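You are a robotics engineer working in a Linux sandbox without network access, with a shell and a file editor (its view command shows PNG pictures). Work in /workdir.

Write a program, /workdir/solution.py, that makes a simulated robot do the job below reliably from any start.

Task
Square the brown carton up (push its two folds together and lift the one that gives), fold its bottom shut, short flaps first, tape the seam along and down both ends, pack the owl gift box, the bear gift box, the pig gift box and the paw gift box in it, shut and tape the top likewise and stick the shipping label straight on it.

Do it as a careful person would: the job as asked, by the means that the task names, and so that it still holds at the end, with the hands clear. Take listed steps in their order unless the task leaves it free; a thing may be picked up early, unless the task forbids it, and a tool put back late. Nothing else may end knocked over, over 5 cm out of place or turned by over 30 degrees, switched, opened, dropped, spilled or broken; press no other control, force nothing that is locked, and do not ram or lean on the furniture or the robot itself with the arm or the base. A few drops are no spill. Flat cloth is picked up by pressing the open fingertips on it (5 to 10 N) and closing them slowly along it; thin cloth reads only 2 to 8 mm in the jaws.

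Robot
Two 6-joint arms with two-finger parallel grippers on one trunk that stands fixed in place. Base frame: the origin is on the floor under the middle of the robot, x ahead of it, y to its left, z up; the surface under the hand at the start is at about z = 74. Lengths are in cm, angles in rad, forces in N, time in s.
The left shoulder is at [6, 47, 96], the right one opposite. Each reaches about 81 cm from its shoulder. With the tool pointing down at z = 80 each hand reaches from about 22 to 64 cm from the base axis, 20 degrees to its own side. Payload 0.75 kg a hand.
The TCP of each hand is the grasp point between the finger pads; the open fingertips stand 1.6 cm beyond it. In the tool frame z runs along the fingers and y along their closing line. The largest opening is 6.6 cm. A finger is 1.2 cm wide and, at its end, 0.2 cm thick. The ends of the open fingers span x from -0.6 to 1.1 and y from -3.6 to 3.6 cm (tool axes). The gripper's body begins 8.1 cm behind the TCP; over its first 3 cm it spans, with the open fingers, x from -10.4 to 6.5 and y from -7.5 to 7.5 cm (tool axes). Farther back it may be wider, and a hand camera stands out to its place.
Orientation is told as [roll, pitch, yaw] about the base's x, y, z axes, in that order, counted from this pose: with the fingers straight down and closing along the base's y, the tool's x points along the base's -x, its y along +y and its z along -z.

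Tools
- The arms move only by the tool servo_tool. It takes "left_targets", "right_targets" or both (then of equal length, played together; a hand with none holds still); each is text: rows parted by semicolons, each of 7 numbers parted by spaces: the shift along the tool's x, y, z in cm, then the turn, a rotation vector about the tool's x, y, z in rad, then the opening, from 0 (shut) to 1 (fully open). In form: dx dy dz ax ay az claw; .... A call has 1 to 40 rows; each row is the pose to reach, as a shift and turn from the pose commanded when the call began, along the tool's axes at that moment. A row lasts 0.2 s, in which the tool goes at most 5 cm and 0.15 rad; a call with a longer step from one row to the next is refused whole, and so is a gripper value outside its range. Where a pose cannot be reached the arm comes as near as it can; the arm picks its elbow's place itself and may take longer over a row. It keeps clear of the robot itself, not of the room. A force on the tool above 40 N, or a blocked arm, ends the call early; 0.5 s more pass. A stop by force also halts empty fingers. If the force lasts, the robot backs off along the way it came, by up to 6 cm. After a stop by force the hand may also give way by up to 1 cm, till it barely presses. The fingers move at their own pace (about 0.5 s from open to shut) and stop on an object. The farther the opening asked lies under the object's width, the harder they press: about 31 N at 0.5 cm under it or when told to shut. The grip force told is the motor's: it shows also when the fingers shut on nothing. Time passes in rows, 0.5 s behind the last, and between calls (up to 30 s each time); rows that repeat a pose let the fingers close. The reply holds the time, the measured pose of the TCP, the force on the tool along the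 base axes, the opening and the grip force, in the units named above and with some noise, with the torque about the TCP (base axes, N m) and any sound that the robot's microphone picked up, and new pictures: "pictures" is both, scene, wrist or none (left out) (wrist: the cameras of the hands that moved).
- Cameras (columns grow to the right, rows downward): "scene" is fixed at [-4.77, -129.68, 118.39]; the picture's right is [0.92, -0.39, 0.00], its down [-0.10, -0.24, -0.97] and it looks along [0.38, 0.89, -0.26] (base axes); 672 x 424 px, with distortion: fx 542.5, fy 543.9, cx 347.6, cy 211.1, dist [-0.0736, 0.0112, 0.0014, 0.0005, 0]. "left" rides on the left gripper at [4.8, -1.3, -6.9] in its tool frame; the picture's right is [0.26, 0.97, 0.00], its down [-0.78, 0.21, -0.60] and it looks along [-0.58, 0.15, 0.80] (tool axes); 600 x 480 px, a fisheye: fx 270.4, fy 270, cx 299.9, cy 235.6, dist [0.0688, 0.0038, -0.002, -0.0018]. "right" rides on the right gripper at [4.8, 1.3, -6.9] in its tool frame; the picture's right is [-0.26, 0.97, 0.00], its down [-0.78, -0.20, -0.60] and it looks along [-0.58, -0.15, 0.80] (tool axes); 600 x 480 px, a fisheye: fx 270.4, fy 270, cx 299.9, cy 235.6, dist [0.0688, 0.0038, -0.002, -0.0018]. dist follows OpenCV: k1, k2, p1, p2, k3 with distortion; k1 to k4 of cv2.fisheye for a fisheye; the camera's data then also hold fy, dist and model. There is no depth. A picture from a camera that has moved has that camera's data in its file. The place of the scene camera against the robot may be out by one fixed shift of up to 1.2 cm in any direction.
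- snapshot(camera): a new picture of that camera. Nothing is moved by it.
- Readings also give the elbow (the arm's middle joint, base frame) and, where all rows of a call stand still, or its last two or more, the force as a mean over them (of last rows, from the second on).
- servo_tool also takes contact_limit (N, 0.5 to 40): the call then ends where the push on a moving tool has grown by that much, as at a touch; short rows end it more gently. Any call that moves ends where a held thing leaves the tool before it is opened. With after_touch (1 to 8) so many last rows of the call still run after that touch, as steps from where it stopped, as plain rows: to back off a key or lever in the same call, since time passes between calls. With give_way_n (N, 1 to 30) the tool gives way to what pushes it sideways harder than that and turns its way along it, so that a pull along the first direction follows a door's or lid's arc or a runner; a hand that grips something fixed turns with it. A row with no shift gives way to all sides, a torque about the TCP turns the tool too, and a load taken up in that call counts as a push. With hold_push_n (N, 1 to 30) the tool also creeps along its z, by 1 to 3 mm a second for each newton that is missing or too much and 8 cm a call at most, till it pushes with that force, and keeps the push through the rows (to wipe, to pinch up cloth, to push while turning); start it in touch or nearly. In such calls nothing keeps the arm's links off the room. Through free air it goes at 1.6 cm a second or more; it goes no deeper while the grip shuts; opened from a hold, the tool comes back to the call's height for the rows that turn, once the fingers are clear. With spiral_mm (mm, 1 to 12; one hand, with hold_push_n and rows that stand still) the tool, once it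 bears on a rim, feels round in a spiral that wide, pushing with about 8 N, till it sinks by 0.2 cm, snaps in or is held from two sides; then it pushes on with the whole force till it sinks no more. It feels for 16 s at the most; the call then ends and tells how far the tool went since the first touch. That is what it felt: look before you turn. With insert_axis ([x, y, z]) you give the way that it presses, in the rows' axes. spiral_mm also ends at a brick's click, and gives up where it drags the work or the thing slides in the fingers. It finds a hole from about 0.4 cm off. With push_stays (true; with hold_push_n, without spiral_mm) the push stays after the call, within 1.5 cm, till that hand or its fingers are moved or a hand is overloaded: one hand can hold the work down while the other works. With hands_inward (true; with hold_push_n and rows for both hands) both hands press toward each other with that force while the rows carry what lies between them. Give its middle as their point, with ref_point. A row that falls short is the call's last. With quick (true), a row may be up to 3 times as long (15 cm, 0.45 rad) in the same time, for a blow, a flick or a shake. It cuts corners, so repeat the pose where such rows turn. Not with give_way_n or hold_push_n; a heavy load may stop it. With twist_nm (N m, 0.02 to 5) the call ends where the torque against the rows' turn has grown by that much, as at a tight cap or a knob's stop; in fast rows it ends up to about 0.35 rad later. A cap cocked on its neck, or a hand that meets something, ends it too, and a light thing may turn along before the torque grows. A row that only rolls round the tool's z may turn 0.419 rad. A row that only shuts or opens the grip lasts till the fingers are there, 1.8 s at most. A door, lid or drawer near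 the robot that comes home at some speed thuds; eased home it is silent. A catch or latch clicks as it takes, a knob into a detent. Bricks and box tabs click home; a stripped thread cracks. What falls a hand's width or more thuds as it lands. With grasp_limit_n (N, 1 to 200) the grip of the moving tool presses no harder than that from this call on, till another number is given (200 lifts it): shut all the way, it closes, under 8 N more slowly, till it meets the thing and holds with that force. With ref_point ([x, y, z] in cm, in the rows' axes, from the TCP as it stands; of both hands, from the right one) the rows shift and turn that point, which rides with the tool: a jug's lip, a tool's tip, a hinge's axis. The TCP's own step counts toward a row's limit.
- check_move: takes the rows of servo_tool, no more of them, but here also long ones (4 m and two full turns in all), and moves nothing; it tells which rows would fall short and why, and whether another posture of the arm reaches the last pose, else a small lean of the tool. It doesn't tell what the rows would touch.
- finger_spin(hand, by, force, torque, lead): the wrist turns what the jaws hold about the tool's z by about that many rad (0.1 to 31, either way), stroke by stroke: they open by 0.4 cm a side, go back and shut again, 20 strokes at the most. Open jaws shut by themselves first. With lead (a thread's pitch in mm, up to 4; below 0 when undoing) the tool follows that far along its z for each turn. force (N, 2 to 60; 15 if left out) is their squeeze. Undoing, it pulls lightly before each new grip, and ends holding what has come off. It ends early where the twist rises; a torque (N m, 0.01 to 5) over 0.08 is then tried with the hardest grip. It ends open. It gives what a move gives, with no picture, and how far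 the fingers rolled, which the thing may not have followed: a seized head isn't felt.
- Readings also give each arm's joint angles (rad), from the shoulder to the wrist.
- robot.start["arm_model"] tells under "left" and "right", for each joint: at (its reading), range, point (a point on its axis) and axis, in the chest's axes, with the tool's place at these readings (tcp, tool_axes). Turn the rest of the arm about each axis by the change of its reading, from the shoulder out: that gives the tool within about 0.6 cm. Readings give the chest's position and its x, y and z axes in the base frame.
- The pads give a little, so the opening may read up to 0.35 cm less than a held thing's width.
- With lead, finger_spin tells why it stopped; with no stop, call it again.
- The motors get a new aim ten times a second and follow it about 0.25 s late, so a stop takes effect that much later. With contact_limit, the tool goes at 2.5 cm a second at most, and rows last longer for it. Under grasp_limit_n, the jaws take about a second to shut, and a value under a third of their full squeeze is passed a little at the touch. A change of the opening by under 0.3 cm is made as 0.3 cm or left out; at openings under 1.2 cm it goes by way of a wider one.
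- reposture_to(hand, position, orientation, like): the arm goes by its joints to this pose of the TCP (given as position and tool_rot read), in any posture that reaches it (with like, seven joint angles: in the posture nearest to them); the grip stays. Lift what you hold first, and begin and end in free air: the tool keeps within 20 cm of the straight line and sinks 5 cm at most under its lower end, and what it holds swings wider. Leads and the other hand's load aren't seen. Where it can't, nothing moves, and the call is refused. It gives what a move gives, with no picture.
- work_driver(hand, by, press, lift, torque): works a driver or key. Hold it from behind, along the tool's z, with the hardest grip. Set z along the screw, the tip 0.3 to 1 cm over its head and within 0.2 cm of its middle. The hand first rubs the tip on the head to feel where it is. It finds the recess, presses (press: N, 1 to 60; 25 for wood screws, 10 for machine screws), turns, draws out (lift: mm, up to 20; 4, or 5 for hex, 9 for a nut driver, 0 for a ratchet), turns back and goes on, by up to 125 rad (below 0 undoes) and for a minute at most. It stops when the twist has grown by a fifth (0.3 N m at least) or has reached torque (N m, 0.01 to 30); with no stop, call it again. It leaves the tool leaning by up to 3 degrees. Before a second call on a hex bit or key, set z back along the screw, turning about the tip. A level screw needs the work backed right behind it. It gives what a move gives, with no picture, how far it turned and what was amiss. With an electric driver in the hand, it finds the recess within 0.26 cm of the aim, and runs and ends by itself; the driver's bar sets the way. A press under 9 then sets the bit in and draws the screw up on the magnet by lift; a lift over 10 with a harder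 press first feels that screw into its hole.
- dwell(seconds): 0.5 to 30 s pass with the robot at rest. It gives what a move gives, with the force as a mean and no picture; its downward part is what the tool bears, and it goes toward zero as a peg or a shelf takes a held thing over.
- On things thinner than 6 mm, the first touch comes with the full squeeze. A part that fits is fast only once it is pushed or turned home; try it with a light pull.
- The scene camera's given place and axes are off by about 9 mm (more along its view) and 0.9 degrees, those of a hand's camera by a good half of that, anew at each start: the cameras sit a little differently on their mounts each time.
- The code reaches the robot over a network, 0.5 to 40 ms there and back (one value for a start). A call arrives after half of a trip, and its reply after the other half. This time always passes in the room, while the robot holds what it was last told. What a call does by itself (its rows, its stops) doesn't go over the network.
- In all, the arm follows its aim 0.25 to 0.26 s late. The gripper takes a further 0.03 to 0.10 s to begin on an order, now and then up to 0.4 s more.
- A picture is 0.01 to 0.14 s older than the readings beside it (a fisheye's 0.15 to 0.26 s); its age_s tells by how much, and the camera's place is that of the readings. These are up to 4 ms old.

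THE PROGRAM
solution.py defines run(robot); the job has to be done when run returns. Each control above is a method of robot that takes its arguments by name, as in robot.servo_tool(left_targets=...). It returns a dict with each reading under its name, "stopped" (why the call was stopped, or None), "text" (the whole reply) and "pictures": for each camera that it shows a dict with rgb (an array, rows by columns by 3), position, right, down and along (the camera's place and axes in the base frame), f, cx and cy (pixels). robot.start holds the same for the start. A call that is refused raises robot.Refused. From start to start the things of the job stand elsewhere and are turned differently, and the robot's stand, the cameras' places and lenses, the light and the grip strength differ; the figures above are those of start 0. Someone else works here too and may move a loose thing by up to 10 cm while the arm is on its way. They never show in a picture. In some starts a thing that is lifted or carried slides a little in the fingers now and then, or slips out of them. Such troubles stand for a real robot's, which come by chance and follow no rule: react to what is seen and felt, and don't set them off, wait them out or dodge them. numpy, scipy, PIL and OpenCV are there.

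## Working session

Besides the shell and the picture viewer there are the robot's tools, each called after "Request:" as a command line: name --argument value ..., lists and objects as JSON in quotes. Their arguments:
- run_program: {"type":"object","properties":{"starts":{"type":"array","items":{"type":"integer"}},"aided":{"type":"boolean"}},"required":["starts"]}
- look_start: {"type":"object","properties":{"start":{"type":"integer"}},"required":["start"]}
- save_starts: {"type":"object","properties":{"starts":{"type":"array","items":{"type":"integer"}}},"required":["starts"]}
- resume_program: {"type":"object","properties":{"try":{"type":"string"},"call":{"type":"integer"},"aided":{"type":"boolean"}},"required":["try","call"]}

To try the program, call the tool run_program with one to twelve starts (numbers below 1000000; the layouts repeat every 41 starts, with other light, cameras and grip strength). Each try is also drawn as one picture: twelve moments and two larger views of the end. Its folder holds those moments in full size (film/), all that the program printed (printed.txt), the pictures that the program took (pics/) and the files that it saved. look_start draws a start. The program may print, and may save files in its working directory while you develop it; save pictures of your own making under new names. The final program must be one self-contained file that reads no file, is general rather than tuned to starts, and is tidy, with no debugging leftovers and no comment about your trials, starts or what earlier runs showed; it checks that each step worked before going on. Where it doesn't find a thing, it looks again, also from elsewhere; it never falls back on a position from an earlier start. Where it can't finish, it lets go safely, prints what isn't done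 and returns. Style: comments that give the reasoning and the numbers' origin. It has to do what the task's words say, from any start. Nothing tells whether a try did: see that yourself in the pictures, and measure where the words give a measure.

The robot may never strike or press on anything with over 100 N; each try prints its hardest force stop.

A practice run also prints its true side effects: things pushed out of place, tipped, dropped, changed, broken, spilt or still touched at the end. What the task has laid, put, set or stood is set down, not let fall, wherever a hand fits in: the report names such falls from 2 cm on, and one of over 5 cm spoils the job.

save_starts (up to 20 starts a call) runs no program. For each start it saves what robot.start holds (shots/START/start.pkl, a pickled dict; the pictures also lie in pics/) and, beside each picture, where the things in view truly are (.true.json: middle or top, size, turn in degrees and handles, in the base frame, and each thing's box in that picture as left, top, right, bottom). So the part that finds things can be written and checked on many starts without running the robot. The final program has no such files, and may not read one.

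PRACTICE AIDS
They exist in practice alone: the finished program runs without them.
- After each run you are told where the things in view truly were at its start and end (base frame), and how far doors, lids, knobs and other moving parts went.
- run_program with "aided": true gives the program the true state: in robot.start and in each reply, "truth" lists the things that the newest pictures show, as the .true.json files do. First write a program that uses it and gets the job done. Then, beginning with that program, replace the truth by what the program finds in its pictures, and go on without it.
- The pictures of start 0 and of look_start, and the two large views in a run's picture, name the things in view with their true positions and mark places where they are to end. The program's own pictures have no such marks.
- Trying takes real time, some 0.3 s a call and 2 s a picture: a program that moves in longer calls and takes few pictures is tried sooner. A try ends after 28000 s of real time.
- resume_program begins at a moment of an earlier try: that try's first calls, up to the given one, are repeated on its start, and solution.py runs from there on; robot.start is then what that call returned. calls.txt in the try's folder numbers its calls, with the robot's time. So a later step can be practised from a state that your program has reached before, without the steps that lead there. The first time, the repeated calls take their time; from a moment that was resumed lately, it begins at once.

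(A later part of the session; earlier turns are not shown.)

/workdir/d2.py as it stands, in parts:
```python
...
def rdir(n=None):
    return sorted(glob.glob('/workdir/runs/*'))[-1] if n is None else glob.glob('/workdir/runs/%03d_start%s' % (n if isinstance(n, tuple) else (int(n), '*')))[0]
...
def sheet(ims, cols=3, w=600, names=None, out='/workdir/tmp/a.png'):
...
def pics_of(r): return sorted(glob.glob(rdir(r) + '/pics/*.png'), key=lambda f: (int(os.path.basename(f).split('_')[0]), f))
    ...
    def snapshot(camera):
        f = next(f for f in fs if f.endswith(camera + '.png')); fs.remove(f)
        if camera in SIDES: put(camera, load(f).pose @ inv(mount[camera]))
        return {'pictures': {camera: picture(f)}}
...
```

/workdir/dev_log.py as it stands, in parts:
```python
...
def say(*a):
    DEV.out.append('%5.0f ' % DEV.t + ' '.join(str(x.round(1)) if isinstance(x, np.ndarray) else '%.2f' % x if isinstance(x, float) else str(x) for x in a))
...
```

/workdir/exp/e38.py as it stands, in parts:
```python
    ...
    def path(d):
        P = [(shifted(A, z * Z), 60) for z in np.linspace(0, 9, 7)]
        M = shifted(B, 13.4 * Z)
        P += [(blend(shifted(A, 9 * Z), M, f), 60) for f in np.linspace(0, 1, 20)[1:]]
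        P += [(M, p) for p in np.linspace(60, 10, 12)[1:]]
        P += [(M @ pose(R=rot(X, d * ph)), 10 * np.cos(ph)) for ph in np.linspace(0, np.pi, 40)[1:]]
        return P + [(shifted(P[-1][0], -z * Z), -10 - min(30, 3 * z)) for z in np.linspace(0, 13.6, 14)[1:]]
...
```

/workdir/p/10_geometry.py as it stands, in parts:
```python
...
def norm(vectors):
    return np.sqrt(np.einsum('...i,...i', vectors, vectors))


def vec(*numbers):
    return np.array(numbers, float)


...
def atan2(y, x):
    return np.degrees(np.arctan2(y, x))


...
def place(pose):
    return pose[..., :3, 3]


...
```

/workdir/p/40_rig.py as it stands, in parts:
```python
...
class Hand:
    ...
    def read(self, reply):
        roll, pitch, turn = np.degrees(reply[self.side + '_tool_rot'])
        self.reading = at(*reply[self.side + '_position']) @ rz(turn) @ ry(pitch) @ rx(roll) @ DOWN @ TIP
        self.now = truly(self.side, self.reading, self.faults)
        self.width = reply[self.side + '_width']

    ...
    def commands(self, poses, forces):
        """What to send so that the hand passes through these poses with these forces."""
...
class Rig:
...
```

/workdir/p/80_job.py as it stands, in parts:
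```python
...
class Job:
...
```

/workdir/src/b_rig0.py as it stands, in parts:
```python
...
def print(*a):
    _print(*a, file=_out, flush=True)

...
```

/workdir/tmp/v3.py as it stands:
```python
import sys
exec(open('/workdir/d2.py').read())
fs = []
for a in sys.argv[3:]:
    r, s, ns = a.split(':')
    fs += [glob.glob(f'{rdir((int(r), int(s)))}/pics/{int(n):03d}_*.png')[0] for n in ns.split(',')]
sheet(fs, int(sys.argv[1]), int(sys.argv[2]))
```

```bash
cd /workdir && python3 - <<'EOF'
L=[l.split() for l in open('runs/128_start215/calls.txt')]
n=0; out=[]
for l in L:
    if l[3]=='snapshot': n+=1
    if 300<float(l[1])<640: out.append(f"{l[0]}:{float(l[1]):.0f}"+(f"p{n}" if l[3]=='snapshot' else 'd' if l[3]=='dwell' else ''))
print(' '.join(out))
EOF
ls runs/128_start215/film; sed -n 60,215p p/60_eyes.py
```

```text
155:301 156:303 157:305 158:310 159:313 160:318 161:323 162:327 163:343d 164:348 165:350 166:353 167:354 168:355d 169:355p49 170:355p50 171:367 172:374 173:376d 174:376p51 175:376p52 176:376p53 177:381 178:383 179:385 180:386 181:389 182:393 183:394 184:400 185:405 186:409 187:425d 188:430 189:431 190:439 191:440 192:441d 193:442p54 194:442p55 195:469 196:477 197:478d 198:478p56 199:478p57 200:478p58 201:487 202:490 203:491d 204:491p59 205:491p60 206:497 207:498d 208:498p61 209:498p62 210:505 211:506d 212:506p63 213:506p64 214:513 215:514d 216:514p65 217:514p66 218:522d 219:528 220:530 221:531d 222:531p67 223:531p68 224:557 225:558d 226:558p69 227:558p70 228:591 229:594 230:595d 231:595p71 232:595p72 233:595p73 234:600 235:602 236:603d 237:603p74 238:603p75 239:609 240:612 241:614d 242:614p76 243:614p77 244:614p78 245:619 246:620 247:621d 248:621p79 249:621p80 250:624 251:625d 252:625p81 253:625p82 254:629 255:630d 256:630p83 257:630p84 258:634 259:635d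 260:635p85 261:635p86
00_0s.png
01_614s.png
02_768s.png
03_885s.png
04_949s.png
05_999s.png
06_1067s.png
07_1093s.png
08_1114s.png
09_1143s.png
10_1181s.png
11_1200s.png
    spots = lattice(xs, ys, [middle[2]])
    spots = spots[view.sample(ndimage.maximum_filter(mask, 15), view.project(spots)) > 0.5]
    poses = (at(*spots.T)[:, None] @ rz(turns) @ at(*-middle) @ thing.pose).reshape(-1, 4, 4)
    return poses, np.concatenate([2 * shown(view, mask, thing, some) - shown(view, mask, thing, some, 1.5)
                                  for some in np.array_split(poses, len(poses) // 9000 + 1)])


def likely_poses(poses, scores):
    """The best few that aren't alike."""
    for _ in range(8):
        if scores.max(initial=0) > 0.5:
            best = poses[scores.argmax()]
            scores[(norm(place(poses) - place(best)) < 5) & (np.abs(wrap(yaw(poses) - yaw(best))) < 19)] = 0
            yield best


class Eyes:
    def __init__(self, rig):
        self.rig, self.scene = rig, rig.scene
        self.mounts = dict.fromkeys(MOUNT, np.zeros(6))
        self.views, self.casts = [], {}

    def view(self, camera):
        picture = self.rig.robot.snapshot(camera=camera)['pictures'][camera]
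        view = View(camera, picture, np.vstack([hand.bulk() for hand in self.rig.hands.values()]))
        view.given, view.reading = view.pose, camera in SIDES and self.rig.hands[camera].reading
        view.pose = self.true_camera(view, {})
        return view

    def true_camera(self, view, changes):
        """Where a picture was taken from, by the calibration with these changes."""
        camera = view.camera
        pose = view.given @ from_steps(self.mounts[camera] + changes.get((camera, 'mount'), 0) + changes.get(view, 0))
        if camera not in SIDES:
            return pose
        faults = self.rig.hands[camera].faults + changes.get((camera, 'faults'), 0)
        return truly(camera, view.reading, faults) @ inv(view.reading) @ pose

    @lru_cache(maxsize=8)
    def mask(self, view, name):
        """The pixels of a thing's colour. A gift box is a white patch with a rim of its own colour;
        that and the label are filled in where they bear print."""
        def painted(paint):
            return (cv2.inRange(view.colour, *PAINTS[paint] + self.casts[view.camera]) > 0) & view.clear

        own, white = painted(name), painted('label')
        mask = np.float32(own)
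        if name not in ('carton', 'gun'):
            patches = ndimage.label(ndimage.binary_closing(own | white, iterations=2))[0]
            sizes, owns, whites = (np.bincount(patches.ravel(), np.ravel(part)) for part in (patches > 0, own, white))
            mask[:] = 0
            for patch in np.flatnonzero((sizes > 100) & (owns > 0.04 * sizes) & (whites > 0.1 * sizes)):
                hull = cv2.convexHull(cv2.findNonZero(np.uint8(patches == patch)))
                inside = cv2.fillConvexPoly(0 * mask, hull, 1)
                wider, rim = cv2.dilate(inside, None, iterations=3) > 0, inside > cv2.erode(inside, None, iterations=3)
                gift = max(GIFT_SIZES, key=lambda paint: painted(paint)[wider].sum())
                if name not in GIFT_SIZES or name == gift and own[rim].mean() > 0.07:
                    mask = np.maximum(mask, inside)
        return cv2.GaussianBlur(mask, (0, 0), 2)

    def tried(self, views, name, thing, doubt, frame=None):
        """How good a guess turns out, by its edges and its colour, and the thing as fitted.

        Each picture's evidence is kept apart, so that it can be taken anew once the others have
        narrowed the search.
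        """
        varied = partial(thing.varied, frame=at(*place(thing.pose)) if frame is None else frame)
        evidence, sight, match = {None: (np.diag(doubt ** -2.0), 0 * doubt)}, {}, {}
        for view in views + views * (len(views) > 1):
            evidence.pop(view, None)
            weight, pull = map(sum, zip(*evidence.values()))
            mean, spread, sight[view], match[view] = fit_outline(
                view, lambda values: (view.pose @ from_steps(values[:6]), varied(values[6:])),
                self.scene.blocks(name), np.r_[np.zeros(6), np.linalg.solve(weight, pull)],
                block_diag(np.diag(PLAY[view.camera] ** 2), inv(weight)), self.rig.random)
            if match[view] > 0.35:
                sure = inv(spread[6:, 6:])
                evidence[view] = sure - weight, sure @ mean[6:] - pull
        thing = varied(np.linalg.solve(*map(sum, zip(*evidence.values()))))
        seen = sum(sight.values())
        agreement = sum(sight[view] * match[view] for view in views) / max(seen, 0.4 + 0.5 * seen)
        colour = max(shown(view, self.mask(view, name), thing, thing.pose) for view in views)
        return Guess(agreement / thing.CLEAR * min(0.7 + 0.5 * colour, 1), thing)

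    def checked(self, views, name, thing, doubt):
        """Tries a guess, and for an open carton also what its flaps tell by themselves."""
        guess = self.tried(views, name, thing, doubt)
        other = swung(views, guess.thing, self.scene.blocks(name)) if doubt is STANDING else guess.thing
        return guess if other is guess.thing else best_of(guess, self.tried(views, name, other, doubt))

    def searched(self, view, name, thing, doubt, *grid):
        poses = likely_poses(*colour_matches(view, self.mask(view, name), thing, *grid))
        return best_of(Guess(0, thing), *(self.tried([view], name, thing.but(pose=pose), doubt) for pose in poses))

    def most_backed(self, name, guesses):
        """Two edges in one picture can mislead, so the colours in all the pictures have a say."""
        masks = {view: self.mask(view, name) for view in self.views}
        return max(guesses, key=lambda guess: guess.merit > 0.55 and guess.merit + sum(
            colour_matches(view, mask, guess.thing, *around(guess.thing, 6, 10))[1].max(initial=1 / 3)
            for view, mask in masks.items()) / 2)

    def glance(self, name, *cameras, or_else=(), within=16):
        """Finds a thing anew from where the cameras are, also if someone has moved it. `or_else`
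        are other shapes that it may have, such as the one it had before a step."""
        guises = [expected(thing) for thing in (self.scene.things[name], *or_else)]
        self.rig.wait(0.5)  # pictures are up to 0.3 s old
        views = [self.view(camera) for camera in cameras]
        for view, hand in itertools.product(views, self.rig.hands.values()):
            load = moved(hand.now, hand.load.bulk)
            view.clear &= ~view.covered_by(balls(load[:, :3], load[:, 3] + 0.5))
        guess, *others = (self.checked(views, name, *guise) for guise in guises)
        guess = best_of(guess, *(other._replace(merit=other.merit - 0.06) for other in others))
        for (thing, doubt), view in itertools.product(guises, views):
            if guess.merit < thing.SURE:
                alone = best_of(self.tried([view], name, thing, doubt),
                                self.searched(view, name, thing, doubt, *around(thing, within, thing.PERIOD / 2)))
                guess = best_of(guess, self.checked(views, name, alone.thing, doubt))
                if view is views[0]:  # from the others it may be hidden by something foreign
                    guess = best_of(guess, alone._replace(merit=alone.merit - 0.15))
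        if guess.merit > 0.7:
            self.scene.things[name] = guess.thing
        return guess.merit > 0.7

    def aim(self, side, target, distance, slope, azimuth=None):
        plan = plan_look(self.scene, self.rig.hands[side], self.rig.hands[OTHER[side]].bulk(),
                         target, distance, slope, azimuth)
        if plan.room > 0.5:
            self.rig.travel(side, plan.path[0], 1.0)
        return plan.choice.azimuth

    def find(self, name, side, distance=26, slope=65, or_else=()):
        """Goes to look at a thing; where it isn't found, from farther off and from elsewhere."""
        target = self.scene.things[name].middle
        self.rig.rest(OTHER[side])
        azimuth = None
        for farther, turn in ((0, 50), (8, -100), (12, 50), (16, 0)):
            azimuth = self.aim(side, target, distance + farther, slope, azimuth) + turn
            if self.glance(name, side, 'scene', or_else=or_else, within=18 + farther):
                return self.scene.things[name]
        raise Trouble(f'the {name} is not found')

    def grip_on(self, side, name, thing, *cameras):
        """Sees how a thing sits in the fingers. Returns the hand's pose in the thing's frame."""
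        self.rig.wait(0.5)
        hand, views = self.rig.hands[side], [self.view(camera) for camera in cameras]
        pads, guess = hand.now @ inv(PAD), Guess(0.6, thing.but(pose=hand.now @ inv(hand.load.grip)))
        for swivel in (0, -12, 12, -24, 24, -36, 36):
            if guess.merit < 0.85:
                held = thing.but(pose=pads @ ry(swivel) @ PAD @ inv(hand.load.grip))
                guess = best_of(guess, self.tried(views, name, held, IN_HAND, pads))
        hand.hold(thing, inv(guess.thing.pose) @ hand.now)
        return hand.load.grip

    def roller_aside(self, gun):
        """How far the roller is across the seam from where it is thought to be. The left camera
        has both before it while that hand holds the flaps."""
```

```bash
cd /workdir && export OMP_NUM_THREADS=1 OPENBLAS_NUM_THREADS=1; python3 tmp/v3.py 4 400 128:215:46,47,48,49,50,51,52,53,54,55,56,58
```

```text
Traceback (most recent call last):
  File "/workdir/tmp/v3.py", line 6, in <module>
    fs += [glob.glob(f'{rdir((int(r), int(s)))}/pics/{int(n):03d}_*.png')[0] for n in ns.split(',')]
           ~~~~~~~~~~~~~~~~~~~~~~~~~~~~~~~~~~~~~~~~~~~~~~~~~~~~~~~~~~~~~~^^^
IndexError: list index out of range
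```

View /workdir/tmp/a.png

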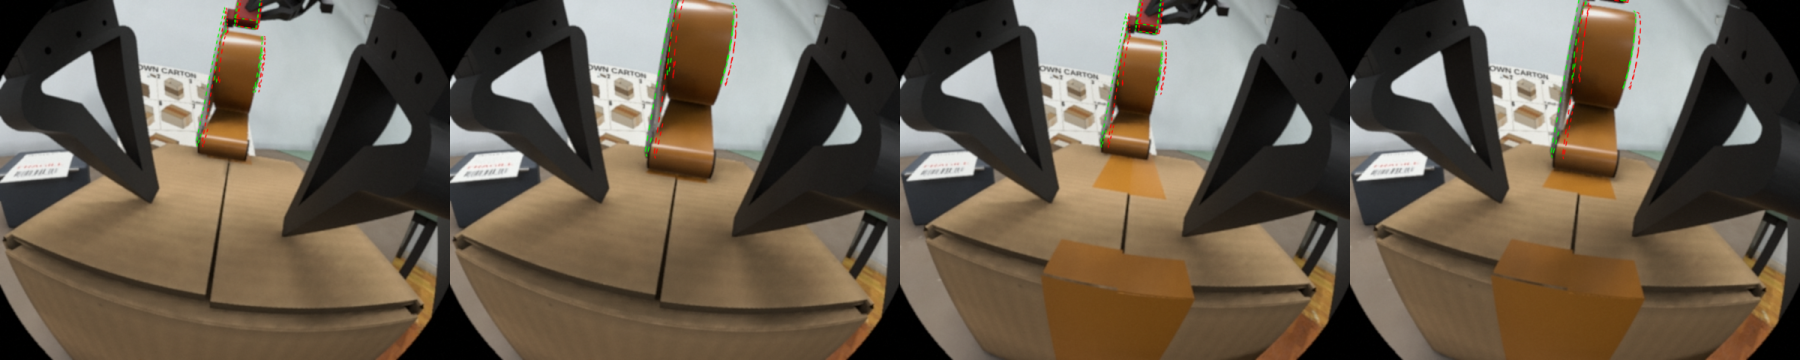

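```bash
cd /workdir && export OMP_NUM_THREADS=1 OPENBLAS_NUM_THREADS=1; ls runs/128_start215/pics | grep png | awk -F_ '$1>110 && $1<160' | tr '\n' ' '; awk '$1>120 && $1<156 {printf "%s:%d%s ", $1, $2, substr($4,1,2)}' runs/128_start215/calls.txt; a=$(ls runs/128_start215/pics | grep png | awk -F_ '$1<160 {print $1}' | tail -3 | tr '\n' ','); python3 tmp/v3.py 4 400 128:215:${a}169,170,174,175,176,193,194,198,200
```

```text
115_left.png 116_scene.png 119_left.png 126_left.png 133_left.png 134_scene.png 137_left.png 144_left.png 152_right.png 153_scene.png 158_left.png 159_right.png 121:236se 122:238se 123:239se 124:243se 125:244se 126:245dw 127:245sn 128:246sn 129:258se 130:262se 131:263dw 132:263sn 133:263sn 134:263sn 135:266se 136:266se 137:269se 138:270se 139:276se 140:280se 141:282se 142:283dw 143:283sn 144:283sn 145:286se 146:289se 147:290dw 148:290sn 149:291sn 150:291sn 151:293se 152:295se 153:297se 154:298se 155:300se Traceback (most recent call last):
  File "/workdir/tmp/v3.py", line 6, in <module>
    fs += [glob.glob(f'{rdir((int(r), int(s)))}/pics/{int(n):03d}_*.png')[0] for n in ns.split(',')]
           ~~~~~~~~~~~~~~~~~~~~~~~~~~~~~~~~~~~~~~~~~~~~~~~~~~~~~~~~~~~~~~^^^
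IndexError: list index out of range
```

View /workdir/tmp/a.png

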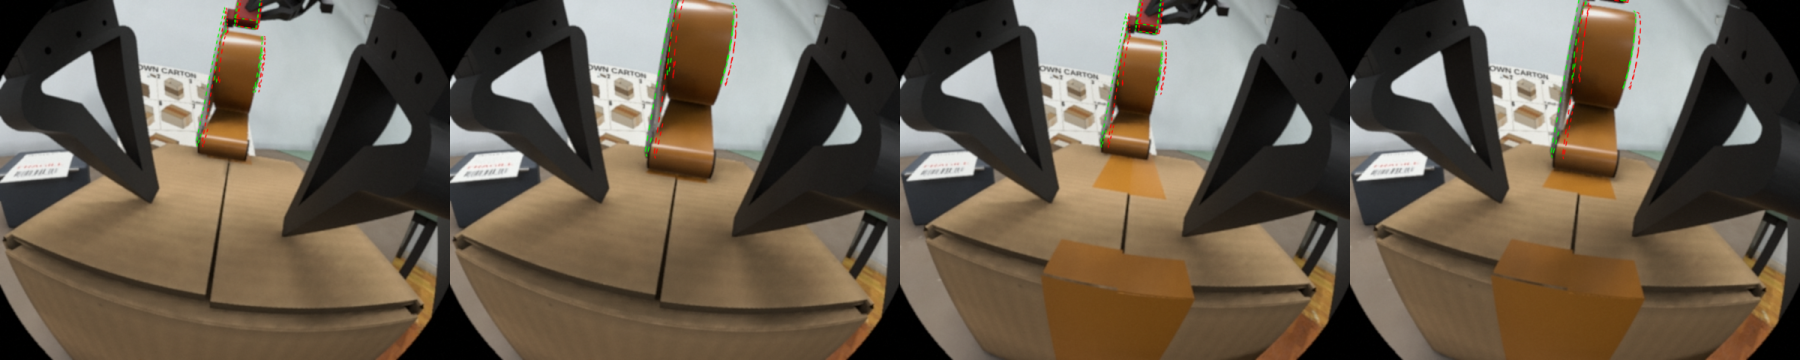

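```bash
cd /workdir && export OMP_NUM_THREADS=1 OPENBLAS_NUM_THREADS=1; cat >> d2.py <<'EOF'
def call_pics(r):
    L = [l.split() for l in open(rdir(r) + '/calls.txt')]
    return dict(zip([int(l[0]) for l in L if l[3] == 'snapshot'], pics_of(r)[3:]))
def pic_no(r, *calls): P = call_pics(r); return [int(os.path.basename(P[c]).split('_')[0]) for c in calls]
EOF
cat > tmp/v4.py <<'EOF'
import sys
exec(open('/workdir/d2.py').read())
fs, names = [], []
for a in sys.argv[3:]:
    r, s, ns = a.split(':'); P = call_pics((int(r), int(s)))
    fs += [P[int(n)] for n in ns.split(',')]; names += ns.split(',')
sheet(fs, int(sys.argv[1]), int(sys.argv[2]), names)
EOF
cat > tmp/cl.py <<'EOF'
import sys, glob, os
r, s, t0, t1 = map(int, sys.argv[1:]); d = f'/workdir/runs/{r:03d}_start{s}'
P = sorted(glob.glob(d + '/pics/*.png'), key=lambda f: (int(os.path.basename(f).split('_')[0]), f))[3:]; out = []
for l in map(str.split, open(d + '/calls.txt')):
    p = P.pop(0).split('_')[-1][0].upper() if l[3] == 'snapshot' else ''
    if t0 < float(l[1]) < t1: out.append(f'{l[0]}{p}' if p else f"{l[0]}:{float(l[1]):.0f}" + 'd' * (l[3] == 'dwell'))
print(' '.join(out))
EOF
python3 tmp/cl.py 128 215 240 295; python3 tmp/v4.py 4 400 128:215:148,149,150,170,169,174,175,176,193,194,198,200 && echo ok
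```

```text
124:243 125:245 126:246d 127R 128S 129:258 130:262 131:263d 132L 133R 134S 135:266 136:267 137:270 138:270 139:276 140:281 141:282 142:284d 143R 144S 145:286 146:290 147:291d 148L 149R 150S 151:293
ok
```

View /workdir/tmp/a.png

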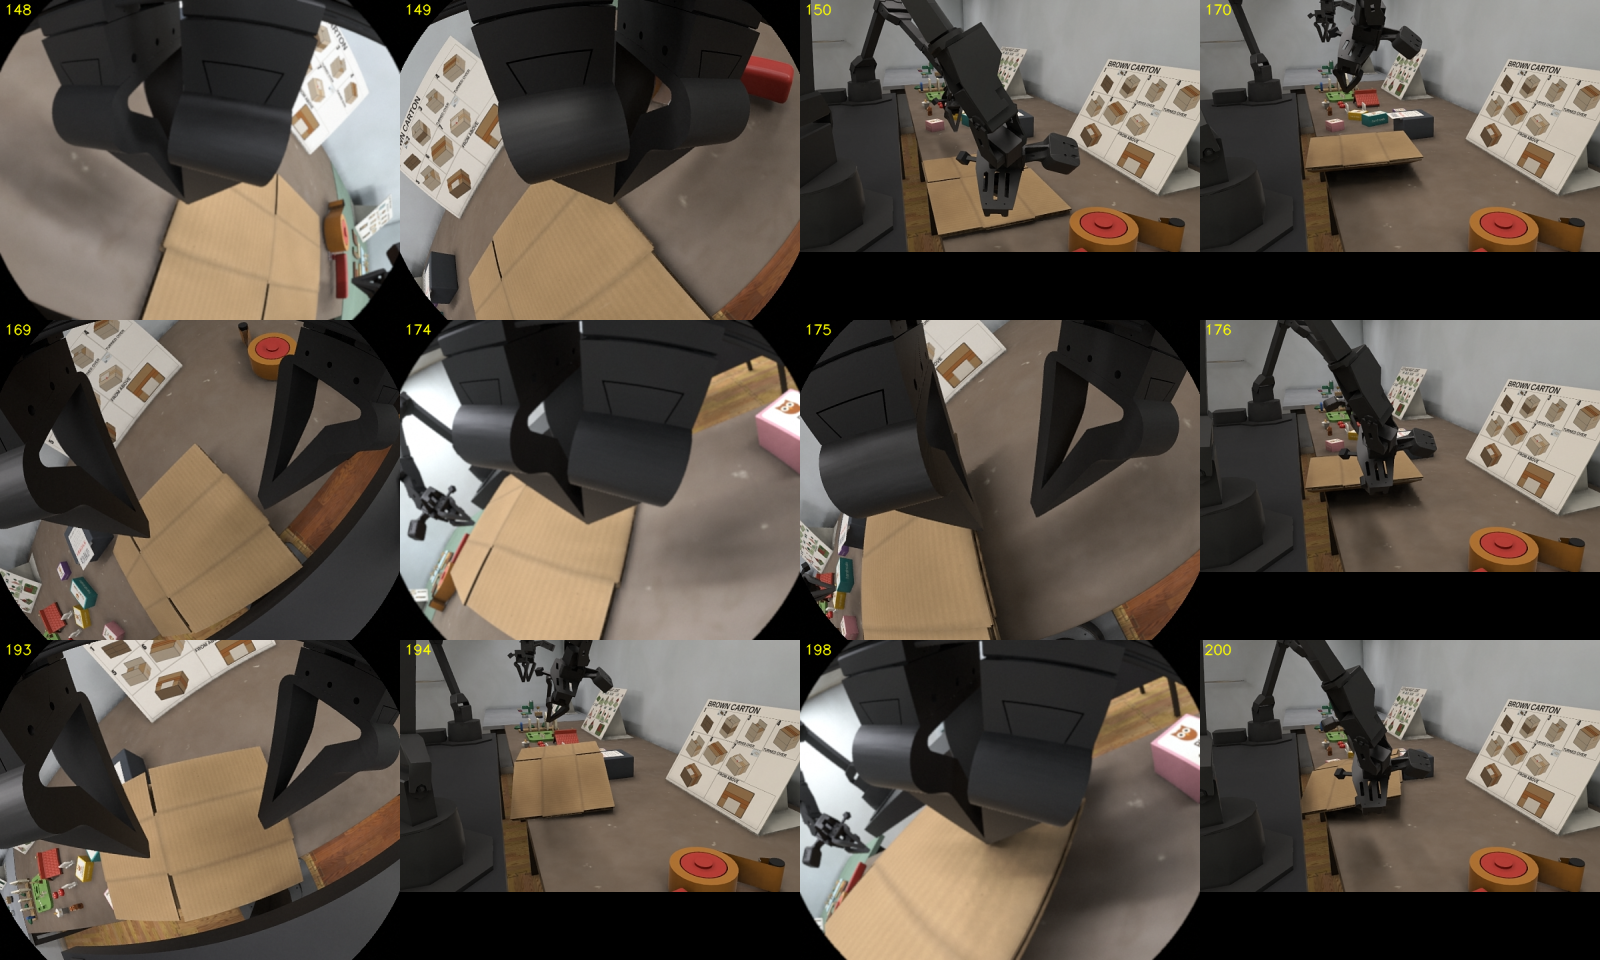

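```bash
cd /workdir && cat add_trace.py truth.py; sed -n 140,290p p/30_things.py
```

```text
_send0 = Rig.send
def send_traced(self, commands, **limits):
    f = sys._getframe(); names = []
    while f: names.append(f.f_code.co_name); f = f.f_back
    if names[1:3] != ['move', 'bend']: return _send0(self, commands, **limits)
    n = len(commands[LEFT])
    for a in [0] + list(range(6, n, 3)):
        b = 6 if a == 0 else a + 3
        try: _send0(self, {s: c[a:b] for s, c in commands.items()}, **limits)
        finally:
            self.robot.snapshot(camera='scene'); tr = truth_of('carton', self.scene.things['carton'])
            say(' r%d' % b, np.r_[place(tr.pose)[:2], yaw(tr.pose)], np.r_[tr.skew, tr.flaps].round().astype(int), *[x for h in self.hands.values() for x in (place(inv(tr.pose) @ h.now), 'm', h.miss @ tr.pose[:3, :3])])
    return False
import sys
Rig.send = send_traced
def attempt1(self, title, step):
    try: step(); return True
    except self.troubles as t: print(t); return False
Job.attempt = attempt1
def true_thing(T, name, guess=None):
    """The true Thing from a dict of truth entries, or None."""
    from scipy.optimize import least_squares
    def unit(v): return np.asarray(v, float) / norm(np.asarray(v, float))
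    if name in GIFT_SIZES:
        t = T.get(name + ' gift box')
        return t and Gift(at(*t['centre']) @ rz(t['yaw']), t['size'])
    if name == 'feeder':
        t = T.get('shipping label')
        return t and Feeder(at(*t['centre']) @ rz(t['yaw'] + 90) @ at(-5.7))
    if name == 'label':
        t = T.get('shipping label')
        return t and Label(at(*t['centre']) @ rz(t['yaw'] + 90) @ at(-5.7))
    if name == 'gun':
        t = T.get('red tape gun')
        if not t: return None
        if t['tilt'] < 3: return Gun(at(*t['centre'][:2], 76.9) @ rz(t['yaw']) @ at(-9.33, -1.73))
        def res(p):
            G = guess.pose @ from_steps(p); u = G[:3, 0]
            return np.r_[(place(G) - t['handles'][0]) / .03, (place(G @ at(9.33, 1.73)) - t['centre']) / .03, (np.degrees(np.arccos(np.clip(G[2, 2], -1, 1))) - t['tilt']) / .3, wrap(yaw(G) - t['yaw']) / .3 * min(1, 8 * np.hypot(*u[:2]))]
        return Gun(guess.pose @ from_steps(least_squares(res, np.zeros(6)).x))
    if name == 'flat':
        t = T.get('brown carton inside')
        if not t: return None
        a = t['yaw'] + 90
        w = T.get('brown carton back wall')
        if w: d = np.subtract(w['centre'], w['pivot']); a = (a + atan2(d[1], d[0]) - 90) / 2
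        return Flat(at(*t['top'][:2], 74) @ rz(a) @ at(4.5))
    if name == 'carton':
        W = {s: T.get(f'brown carton {s} wall') for s in ('left', 'right', 'back')}
        s = 'right' if W['right'] else 'left'
        w = W[s]
        if not w: return None
        th = w['now']; x = -unit(w['axis']); d = unit(np.subtract(w['centre'], w['pivot']))
        if s == 'left': d = -d
        y = -Rotation.from_rotvec(x * np.radians(th - 1.25)).apply(d)
        if W['left'] and W['right']: y = unit(np.subtract(W['left']['centre'], W['right']['centre']))
        z = unit(np.cross(x, y)); y = np.cross(z, x)
        mid = np.mean([W[k]['centre'] for k in SIDES], 0) if W['left'] and W['right'] else np.array(w['centre']) + (11.17 if s == 'right' else -11.17) * y
        end = 'top' if guess.floored else 'bottom'
        kz = x if guess.floored else -x
        kx = y if y @ guess.pose[:3, 0] > 0 else -y
        K = at(*mid + 5.05 * kz); K[:3, :3] = np.column_stack([kx, np.cross(kz, kx), kz])
        names = (['left', 'right'] if kx @ y > 0 else ['right', 'left']) + (['front', 'back'] if K[:3, 1] @ z > 0 else ['back', 'front'])
        flaps = [T.get(f'brown carton {n} {end} flap', {'now': g})['now'] for n, g in zip(names, guess.flaps)]
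        e = K[:3, :3].T @ (-cos(th) * y + sin(th) * z)
        return Carton(K, flaps, guess.floored, wrap(atan2(e[1], e[0]) - 90, 180))
_ranked = Scene.ranked
def ranked(self, side, paths, claw, blocks, choices, cost=0.0, load=NOTHING, beside=NOTHING, enough=2.0, count=1):
    import sys
    plans = _ranked(self, side, paths, claw, blocks, choices, cost, load, beside, enough, count)
    fr = sys._getframe(1)
    while fr and not fr.f_code.co_name.startswith('plan_'): fr = fr.f_back
    name = fr.f_code.co_name[5:] if fr else '?'
    for p in plans:
        def why(p=p):
            q, span = posture(side, p.path); r = []
            J = np.minimum(q - JOINT_LOW, JOINT_HIGH - q) / 4; i, j = np.unravel_index(J.argmin(), J.shape); r.append((J.min(), f'q{j + 1}@{i}'))
            r.append(((REACH - span).min(), f'reach@{span.argmax()}'))
            if np.abs(np.diff(q, axis=0)).max(initial=0) > 120: r.append((-9, 'jump'))
            bl = [b for b in blocks if b.pose.ndim < 4]
            g = np.stack([self.gaps(p.swept[:, [k]], bl) for k in range(p.swept.shape[1])]); k, i, j = np.unravel_index(g.argmin(), g.shape)
            part = 'arm' if k < 13 else 'finger' if k < 35 else 'cam' if k == 35 else 'rail' if k < 46 else 'body' if k < 52 else 'dummy' if k < 55 else 'load'
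            what = ['foreign', 'table', 'bench', 'post', 'foot', 'foot'][j] if j < 6 else 'x'.join('%.0f' % (2 * h) for h in bl[j - 6].half)
            r.append((g.min(), f'{part}-{what}@{i}'))
            r.append((gap_to_itself(p.swept, load).min(), 'self')); g = gap_between(p.swept, beside); r.append((g.min(), f'beside@{g.argmin()}'))
            return min(r)
        p.choice._why = why; p.choice._name = name
    return plans
Scene.ranked = ranked
def tell(p, opts=True):
    r, w = p.choice._why()
    return f"{p.choice._name}/{p.side[0]} {p.room:.1f} {w if r < p.room + .01 else 'other'}" + (' ' + ' '.join(f'{k[:4]}={v:g}' for k, v in vars(p.choice).items() if k[0] != '_') if opts else '')
                      circle(HUB + 2.4 * Z, 5.3), circle(HUB - 2.4 * Z, 5.3))
    plate = dashed(vec((5.45, -1.65, 0), (5.45, 3.95, 0), (15.8, 3.95, 0), (23.85, -3, 0),
                       (23.25, -4, 0), (19, -2.85, 0)) - HEIGHT * Z, 1.0)
    tape = rectangle(at(20.5, 1.8) @ rz(-47.5) @ rx(90), 5.7, 2.4)
    bulk = np.vstack([balls(lattice((-4.5, -1, 2.5), [0], [0]), 1.9),
                      balls(HUB + place(rz(np.arange(0, 360, 60)) @ at(3)), 3.0),
                      balls([(19.5, -1, 0), (22.5, -2.3, 0), (22.5, 0.5, 0)], 2.7)])

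    @property
    def capsized(self):
        """Then it shows the metal plate that it should lie on, which hides most of the roll."""
        return self.pose[2, 2] < -0.7

    @property
    def painted(self):
        return [self.parts[0], Block(at(*self.HUB + 2.7 * Z), vec(2.8, 2.8, 0))][:1 if self.capsized else 2]

    @property
    def outline(self):
        x, y, _ = self.rims[:, 0].T
        if self.capsized:
            return np.vstack([self.rims[(x < 5.4) | (y > 4)], self.plate])
        return self.rims if self.upright else np.vstack([self.rims, self.plate, self.tape])


# The carton: half its inner length and width, its walls' height from crease to crease, the length
# of a flap, and the board's thickness.
LENGTH, WIDTH, WALL, FLAP, BOARD = 11.0, 8.0, 10.1, 8.0, 0.35
DEPTH = WALL / 2 + FLAP  # from the middle of a wall to the end of its flap
SHORT, LONG = (0, 1), (2, 3)  # the flaps at +x and -x, and at -y and +y


class Flat(Thing):
    """The carton as it comes. Its frame is on the table under the middle of its lower long wall,
    with x toward the top flaps and y toward the left fold."""
    MIDDLE, HALF = at(0, -WIDTH, 0.6), vec(DEPTH, LENGTH + WIDTH, 0.6)
    ANGLE = 2  # the short walls' slope, by which the right fold stands 0.55 cm off the table
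    parts = [Block(MIDDLE, HALF)]
    bulk = moved(MIDDLE, filling(HALF, 1.0))
    outline = rectangle(MIDDLE @ rx(-1) @ at(z=0.2), *HALF[:2])


class Carton(Thing):
    """The squared carton. Its frame is in the middle of the rim that is worked on, level with the
    long flaps' creases, with x along the seam and z out of the carton.

    `flaps` are the angles of that rim's flaps, 0 when straight and 90 when shut. `floored` says
    that the other end is shut, `skew` by how much the walls are out of square.
    """
    HALVES = WIDTH, WIDTH, LENGTH, LENGTH

    def __init__(self, pose, flaps=(0, 0, 0, 0), floored=False, skew=0.0):
        super().__init__(pose)
        self.flaps, self.floored, self.skew = vec(*flaps), floored, skew

    @property
    def height(self):
        return WALL + (BOARD / 2 if self.floored else FLAP)

    def standing(self, x, y, azimuth):
        return self.but(pose=at(x, y, TABLE + self.height) @ rz(azimuth))

    def fallen(self):
        """Standing, or lying on a long wall; with one end shut, also upside down."""
        shut = self.floored or self.flaps.min() > 80
        carton = Carton(None, floored=shut).standing(*self.middle[:2], yaw(self.pose))
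        middle = carton.pose @ at(z=WIDTH + BOARD - carton.height)
        facing = 180 * (self.pose[:3, 2] @ middle[:3, 1] > 0)
        lying = [carton.but(pose=middle @ rz(turn) @ rx(90) @ at(z=WALL / 2)) for turn in (facing, facing + 180)]
        return [carton, *lying, Carton(None, [90] * 4).put_at(carton)][:4 if shut else 2]

    def put_at(self, other):
        return self.standing(*place(other.pose)[:2], yaw(other.pose))

    def with_flaps(self, pair, angle):
        flaps = self.flaps.copy()
        flaps[list(pair)] = angle
        return self.but(flaps=flaps)

    @property
    def creases(self):
        """A frame at the middle of each flap's crease: x points inward, z out of the carton.
        The short flaps are creased one board lower, so that the long ones can lie on them."""
        ends = rz(vec(180, 0)) @ at(-LENGTH) @ rz(self.skew) @ at(-BOARD / 2, 0, -BOARD)
        sides = rz(vec(90, -90) + self.skew) @ at(-WIDTH) @ rz(-self.skew) @ at(-BOARD / 2)
        return np.concatenate([ends, sides])

    @property
    def parts(self):
        """The four flaps, then the four walls."""
        creases, down = self.creases, self.height / 2
        flaps, walls = creases @ ry(self.flaps) @ at(z=FLAP / 2), creases @ at(z=-down)
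        return ([Block(p, vec(BOARD / 2, h, FLAP / 2)) for p, h in zip(flaps, self.HALVES)]
                + [Block(p, vec(BOARD / 2, h, down)) for p, h in zip(walls, self.HALVES)])

    def panels(self, step):
        """The rims of the flaps, which are cut 0.25 cm narrow, and of the walls."""
        rims = []
        for crease, angle, half, low in zip(self.creases, self.flaps, self.HALVES, (BOARD, BOARD, 0, 0)):
            down = self.height / 2 - low
            rims += [rectangle(crease @ ry(angle) @ at(z=FLAP / 2) @ ry(-90), FLAP / 2, half - 0.25, step),
                     rectangle(crease @ at(z=-down) @ ry(-90), down, half + BOARD / 2, step)]
        return rims

    @property
    def outline(self):
        return np.concatenate(self.panels(1.0))

    def varied(self, change, frame):
        return super().varied(change, frame).but(skew=self.skew + change[6], flaps=self.flaps + change[7:])

    @property
    def bulk(self):
        top = FLAP * max(0, cos(self.flaps).max())
        half = vec(LENGTH + BOARD, WIDTH + BOARD, (top + self.height) / 2)
        return moved(at(z=top - half[2]), filling(half, 2.5))


def raised(flat, angle):
    """The carton as it lies once its short walls have risen so, with its frame at the bottom rim."""
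    middle = at(-WALL / 2, -WIDTH * cos(angle), BOARD + WIDTH * sin(angle))
    return Carton(flat.pose @ middle @ rz(-90) @ rx(90), skew=angle - 90)


def flattened(carton):
    """The reverse: how a lying carton would lie if flat, and how far its short walls have risen."""
    if isinstance(carton, Flat):
        return carton, Flat.ANGLE
    angle = 90 + carton.skew
    pose = carton.pose @ inv(raised(Flat(at()), angle).pose)
    return Flat(at(*place(pose)[:2], TABLE) @ rz(yaw(pose))), angle


# ==== The room that is left =======================================================================

# The robot's own bench, the arms' feet and the post behind them.
FIXED = [Block(at(-2.5, 0, 80.3), vec(20.5, 60, 3)), Block(at(-22, 3, 125), vec(5, 9, 45)),
         Block(at(5, 47, 88), vec(9, 9, 5)), Block(at(5, -47, 88), vec(9, 9, 5))]
TABLE_TOP = Block(at(50, 0, TABLE - 50), vec(200, 200, 50))
MAP_X, MAP_Y = np.arange(10, 95, 0.5), np.arange(-95, 70, 0.5)

# One way of doing a step: the hand and its waypoints, the least clearance on the way, how much is
# wrong with it in all, the balls that it sweeps, and the values of the options that it took.
Plan = namedtuple('Plan', 'side path room cost swept choice')


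def shortfall(room, enough):
    """What too little clearance costs; a collision costs far more."""
    return np.maximum(enough - room, 0) ** 2 + 30 * np.maximum(0.1 - room, 0)
```

```bash
cd /workdir && export OMP_NUM_THREADS=1 OPENBLAS_NUM_THREADS=1; cat > add_sq.py <<'EOF'

_send1 = Rig.send
def send_sq(self, commands, **limits):
    f = sys._getframe(); names = []
    while f: names.append(f.f_code.co_name); f = f.f_back
    if names[1] != 'move' or names[2] not in ('raise_walls', 'squeeze_along'): return _send1(self, commands, **limits)
    n = len(next(iter(commands.values()))); k = int(np.ceil(n / np.ceil(n / 9)))
    for a in range(0, n, k):
        try: _send1(self, {s: c[a:a + k] for s, c in commands.items()}, **limits)
        finally:
            r = self.robot.snapshot(camera='scene'); t = r['truth']; T = {x['name']: x for x in (t['things'] if isinstance(t, dict) else t)}; w = T.get('brown carton right wall')
            if w:
                p, c = vec(*w['pivot']), vec(*w['centre']); ax = vec(*w['axis']); p = p + ax * (ax @ (c - p)); d = (c - p) / norm(c - p); fold = p + 16.2 * d; e = place(self.right.now) - fold
                say(' wall %.0f slope %.0f' % (w['now'], atan2(d[2], -d[1])), 'crease', p, 'yaw %.0f' % atan2(-ax[1], -ax[0]), 'tip-fold (out, up, along)', vec(e @ d, e @ np.cross(ax, d), e @ ax), 'miss', self.right.miss, 'F', -vec(*r['right_wrist_force']).round() if 'right_wrist_force' in r else '', 'L', self.left.miss)
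            else: say(' miss', self.right.miss, 'L', self.left.miss)
    return False
import sys
Rig.send = send_sq
def attempt1(self, title, step):
    try: step(); return True
    except self.troubles as t: print(t); return False
Job.attempt = attempt1
EOF
python3 mkf.py 128 215 141 3 3 'T["carton"]' add_sq.py
```

```text
folding [ 36.  -10.   92.1] 143 skew 0.0 flaps [0. 0. 0. 0.] taping [ 36.  -10.   92.1] 143 skew 0.0 flaps [0. 0. 0. 0.] packing [34.   6.  84.3] 95 skew 0.0 flaps [-20. -20. -45. -45.]
```

Request:
resume_program --try "128_start215" --call 141 --aided true

```text
start 215: the program ran to its end; ended at 373 s after 63 calls; force stops 0; side effects: none; picture: runs/129_start215/film.png
truly, at the start (base frame, cm): brown carton middle [41.5, -13.0, 74.2], turned -90.0 degrees; owl gift box middle [29.3, 5.0, 76.1], turned 2.0 degrees; brown carton inside top [37.0, -13.0, 82.3], turned -90.0 degrees; bear gift box middle [32.2, 15.9, 75.6], turned 68.0 degrees; pig gift box middle [30.9, 27.3, 75.7], turned 110.0 degrees; paw gift box middle [41.6, 4.5, 75.4], turned -83.0 degrees; shipping label middle [53.5, 11.5, 81.5], turned -90.0 degrees; brown carton back bottom flap middle [32.4, -29.0, 75.1], turned to 0.0 degrees (shut 90.0, open 0.0); brown carton back wall middle [41.5, -29.0, 75.1], turned to 178.0 degrees (shut 90.0, open 0.0); brown carton front bottom flap middle [32.4, -13.0, 74.2], turned to 0.0 degrees (shut 90.0, open 0.0); brown carton left bottom flap middle [32.8, -10.0, 74.8], turned to 0.0 degrees (shut 90.0, open 0.0); brown carton left wall middle [41.5, -10.0, 74.8], turned to 2.0 degrees (shut 90.0, open 0.0); brown carton right bottom flap middle [32.7, -32.0, 74.5], turned to -0.0 degrees (shut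 90.0, open 0.0); brown carton right wall middle [41.5, -32.0, 74.5], turned to 2.0 degrees (shut 90.0, open 0.0); brown carton back top flap middle [50.6, -29.0, 75.1], turned to 0.0 degrees (shut 90.0, open 0.0); brown carton front top flap middle [50.6, -13.0, 74.2], turned to 0.0 degrees (shut 90.0, open 0.0)
truly, at the end (base frame, cm): brown carton middle [36.1, -17.2, 74.2], turned -90.0 degrees; brown carton inside top [31.6, -17.2, 82.3], turned -90.0 degrees; pig gift box middle [30.9, 27.3, 75.7], turned 110.0 degrees; shipping label middle [53.5, 11.5, 81.5], turned -90.0 degrees; brown carton right bottom flap middle [27.4, -28.0, 82.3], turned to -0.0 degrees (shut 90.0, open 0.0); brown carton back bottom flap middle [27.0, -16.4, 90.5], turned to 0.0 degrees (shut 90.0, open 0.0); brown carton right wall middle [36.1, -28.0, 82.4], turned to 92.8 degrees (shut 90.0, open 0.0); brown carton back wall middle [36.1, -16.4, 90.5], turned to 87.2 degrees (shut 90.0, open 0.0); brown carton right top flap middle [44.8, -28.0, 82.3], turned to -0.0 degrees (shut 90.0, open 0.0); brown carton back top flap middle [45.2, -16.4, 90.5], turned to 0.0 degrees (shut 90.0, open 0.0); little owl middle [31.5, 51.0, 75.9], turned -90.0 degrees; red tape gun middle [44.4, -56.1, 76.9], turned 10.0 degrees; brown carton front bottom flap middle [27.0, -17.2, 74.2], turned to 0.9 degrees (shut 90.0, open 0.0); brown carton left bottom flap middle [27.4, -5.6, 82.4], turned to -0.0 degrees (shut 90.0, open 0.0); brown carton left wall middle [36.1, -5.6, 82.4], turned to 92.8 degrees (shut 90.0, open 0.0); brown carton front top flap middle [45.2, -17.2, 74.2], turned to 0.0 degrees (shut 90.0, open 0.0)
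truly, parts that move: brown carton back bottom flap turns from 90 (shut) to 0 (open) degrees: 0 at the start, 0 to 0 on the way, 0 at the end; brown carton back wall turns from 90 (shut) to 0 (open) degrees: 178 at the start, 45 to 178 on the way, 87.2 at the end; brown carton front bottom flap turns from 90 (shut) to 0 (open) degrees: 0 at the start, 0 to 1 on the way, 0.9 at the end; brown carton left bottom flap turns from 90 (shut) to 0 (open) degrees: 0 at the start, 0 to 0 on the way, -0 at the end; brown carton left wall turns from 90 (shut) to 0 (open) degrees: 2 at the start, 2 to 135 on the way, 92.8 at the end; brown carton right bottom flap turns from 90 (shut) to 0 (open) degrees: -0 at the start, -0 to -0 on the way, -0 at the end; brown carton right wall turns from 90 (shut) to 0 (open) degrees: 2 at the start, 2 to 135 on the way, 92.8 at the end; brown carton back top flap turns from 90 (shut) to 0 (open) degrees: 0 at the start, 0 to 0 on the way, 0 at the end
Done.
```

```bash
cd /workdir && cut -c1-220 runs/129_start215/out.txt | head -50
```

```text
  282 == 3 square the carton up
  285 #0 see carton rs 1.20 err [-0.6  0.3  0.   0.3]
  296 #1 see carton lrs 1.11 err [-0.4  0.4  0.   0. ]
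  309  wall 2 slope 1 crease [ 36.2 -26.2  74.3] yaw -1 tip-fold (out, up, along) [-0.1  0.4  2.7] miss [-0.  -0.1  0.1] F  L [-0.  0. -0.]
  311  wall 2 slope 1 crease [ 36.2 -26.2  74.3] yaw -1 tip-fold (out, up, along) [-0.1  0.4  2.7] miss [-0.  -0.1  0.1] F  L [ 0. -0. -0.]
  313  wall 3 slope 2 crease [ 36.3 -26.1  74.3] yaw -1 tip-fold (out, up, along) [-0.2  0.5  2.6] miss [ 0.   0.1 -0.4] F  L [ 0.1  0.  -0. ]
  315  wall 7 slope 7 crease [ 36.3 -25.9  74.3] yaw -2 tip-fold (out, up, along) [-0.2  0.5  2.7] miss [-0.1  0.4  0.8] F  L [ 0.4  0.2 -0. ]
  317  wall 7 slope 6 crease [ 36.2 -25.9  74.3] yaw -2 tip-fold (out, up, along) [-0.2  0.5  2.6] miss [-0.1  0.4  0.8] F  L [ 0.4  0.2 -0. ]
  319  wall 20 slope 19 crease [ 36.1 -25.9  74.3] yaw -2 tip-fold (out, up, along) [-0.2  0.5  2.6] miss [-0.4 -0.8 -2.4] F  L [ 0.4  0.3 -0. ]
  321  wall 31 slope 30 crease [ 36.  -25.9  74.3] yaw -3 tip-fold (out, up, along) [-0.1  0.5  2.6] miss [-0.7  0.5  0.3] F  L [ 0.5  0.3 -0. ]
  323  wall 50 slope 48 crease [ 36.  -25.9  74.3] yaw -3 tip-fold (out, up, along) [-0.   0.5  2.7] miss [-0.6 -7.3 -3.5] F  L [ 0.5  0.3 -0. ]
  326  wall 68 slope 67 crease [ 35.9 -26.   74.3] yaw -3 tip-fold (out, up, along) [-0.   0.3  2.7] miss [-0.5 -3.1 -0.9] F  L [ 0.5  0.3 -0. ]
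  328  wall 81 slope 80 crease [ 35.8 -26.1  74.4] yaw -3 tip-fold (out, up, along) [-0.   0.3  2.7] miss [-0.6  0.4  0.1] F  L [ 0.5  0.3 -0. ]
  330  wall 81 slope 80 crease [ 35.7 -26.1  74.4] yaw -3 tip-fold (out, up, along) [-0.1  0.3  2.8] miss [-0.6  0.4  0.2] F  L [ -0.1 -10.8 -15.9]
  332  wall 81 slope 80 crease [ 35.7 -26.1  74.4] yaw -3 tip-fold (out, up, along) [-0.1  0.3  2.8] miss [-0.6  0.5  0.2] F  L [-0.  -4.6 -7.3]
  334  wall 81 slope 79 crease [ 35.8 -26.   74.4] yaw -3 tip-fold (out, up, along) [-0.1  0.4  2.8] miss [-0.7  0.5  0.1] F  L [-0.  -0.2  0.1]
  336  wall 99 slope 97 crease [ 35.8 -26.   74.3] yaw -3 tip-fold (out, up, along) [-0.   0.3  2.8] miss [-0.3 -8.3  4.2] F  L [-0.  -0.1  0.1]
  338  wall 117 slope 116 crease [ 35.8 -26.   74.3] yaw -3 tip-fold (out, up, along) [-0.   0.2  2.9] miss [-0.  -3.4  2.7] F  L [-0.  -0.1  0.1]
  339  wall 135 slope 134 crease [ 36.6 -27.2  74.3] yaw -0 tip-fold (out, up, along) [-0.1 -0.1  2.9] miss [ 0.3 -0.8 -0.1] F  L [-0.  -0.1  0.1]
  355    held [ 31.7 -10.4  80.  -90. ] [45  0  0  1  0]
  357  wall 124 slope 123 crease [ 36.  -28.2  74.3] yaw -1 tip-fold (out, up, along) [-0.   0.1  3.1] miss [-0.4  8.2 -2.5] F  L [-0.  -0.1  0.1]
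  359  wall 109 slope 107 crease [ 36.  -28.2  74.3] yaw -1 tip-fold (out, up, along) [-0.   0.2  3.1] miss [-0.4  4.4 -0.7] F  L [-0.  -0.1  0.1]
  362  wall 93 slope 91 crease [ 36.1 -28.2  74.3] yaw -0 tip-fold (out, up, along) [-0.   0.2  2.9] miss [-0.1 -0.1  0.1] F  L [-0.  -0.1  0.1]
  368 #2 see carton rs 1.00 err [-0.5  0.3 -0.1  0. ] [-2 -2  0 -2 -1] true [ 31.  -16.8  82.4 -90. ] [3 0 0 1 0]
  373 real 319 s, 36 calls, 27 pictures
```

```bash
cd /workdir && cat > peek.py <<'EOF'
import numpy as np
def run(robot):
    S = robot.start; o = open('out.txt', 'w')
    for s in ('left', 'right'): print(s, S[s + '_position'], S[s + '_tool_rot'], S[s + '_wrist_force'], S[s + '_width'], file=o)
    T = {}
    for c in ('scene', 'right', 'left'):
        t = robot.snapshot(camera=c)['truth']; T.update({x['name']: x for x in (t['things'] if isinstance(t, dict) else t)})
    for k in ('brown carton right wall', 'brown carton left wall'):
        if k in T: print({a: T[k].get(a) for a in ('centre', 'pivot', 'axis', 'now')}, file=o)
    raise SystemError('peek')
EOF
cp peek.py solution.py
```

```text
(no output)
```

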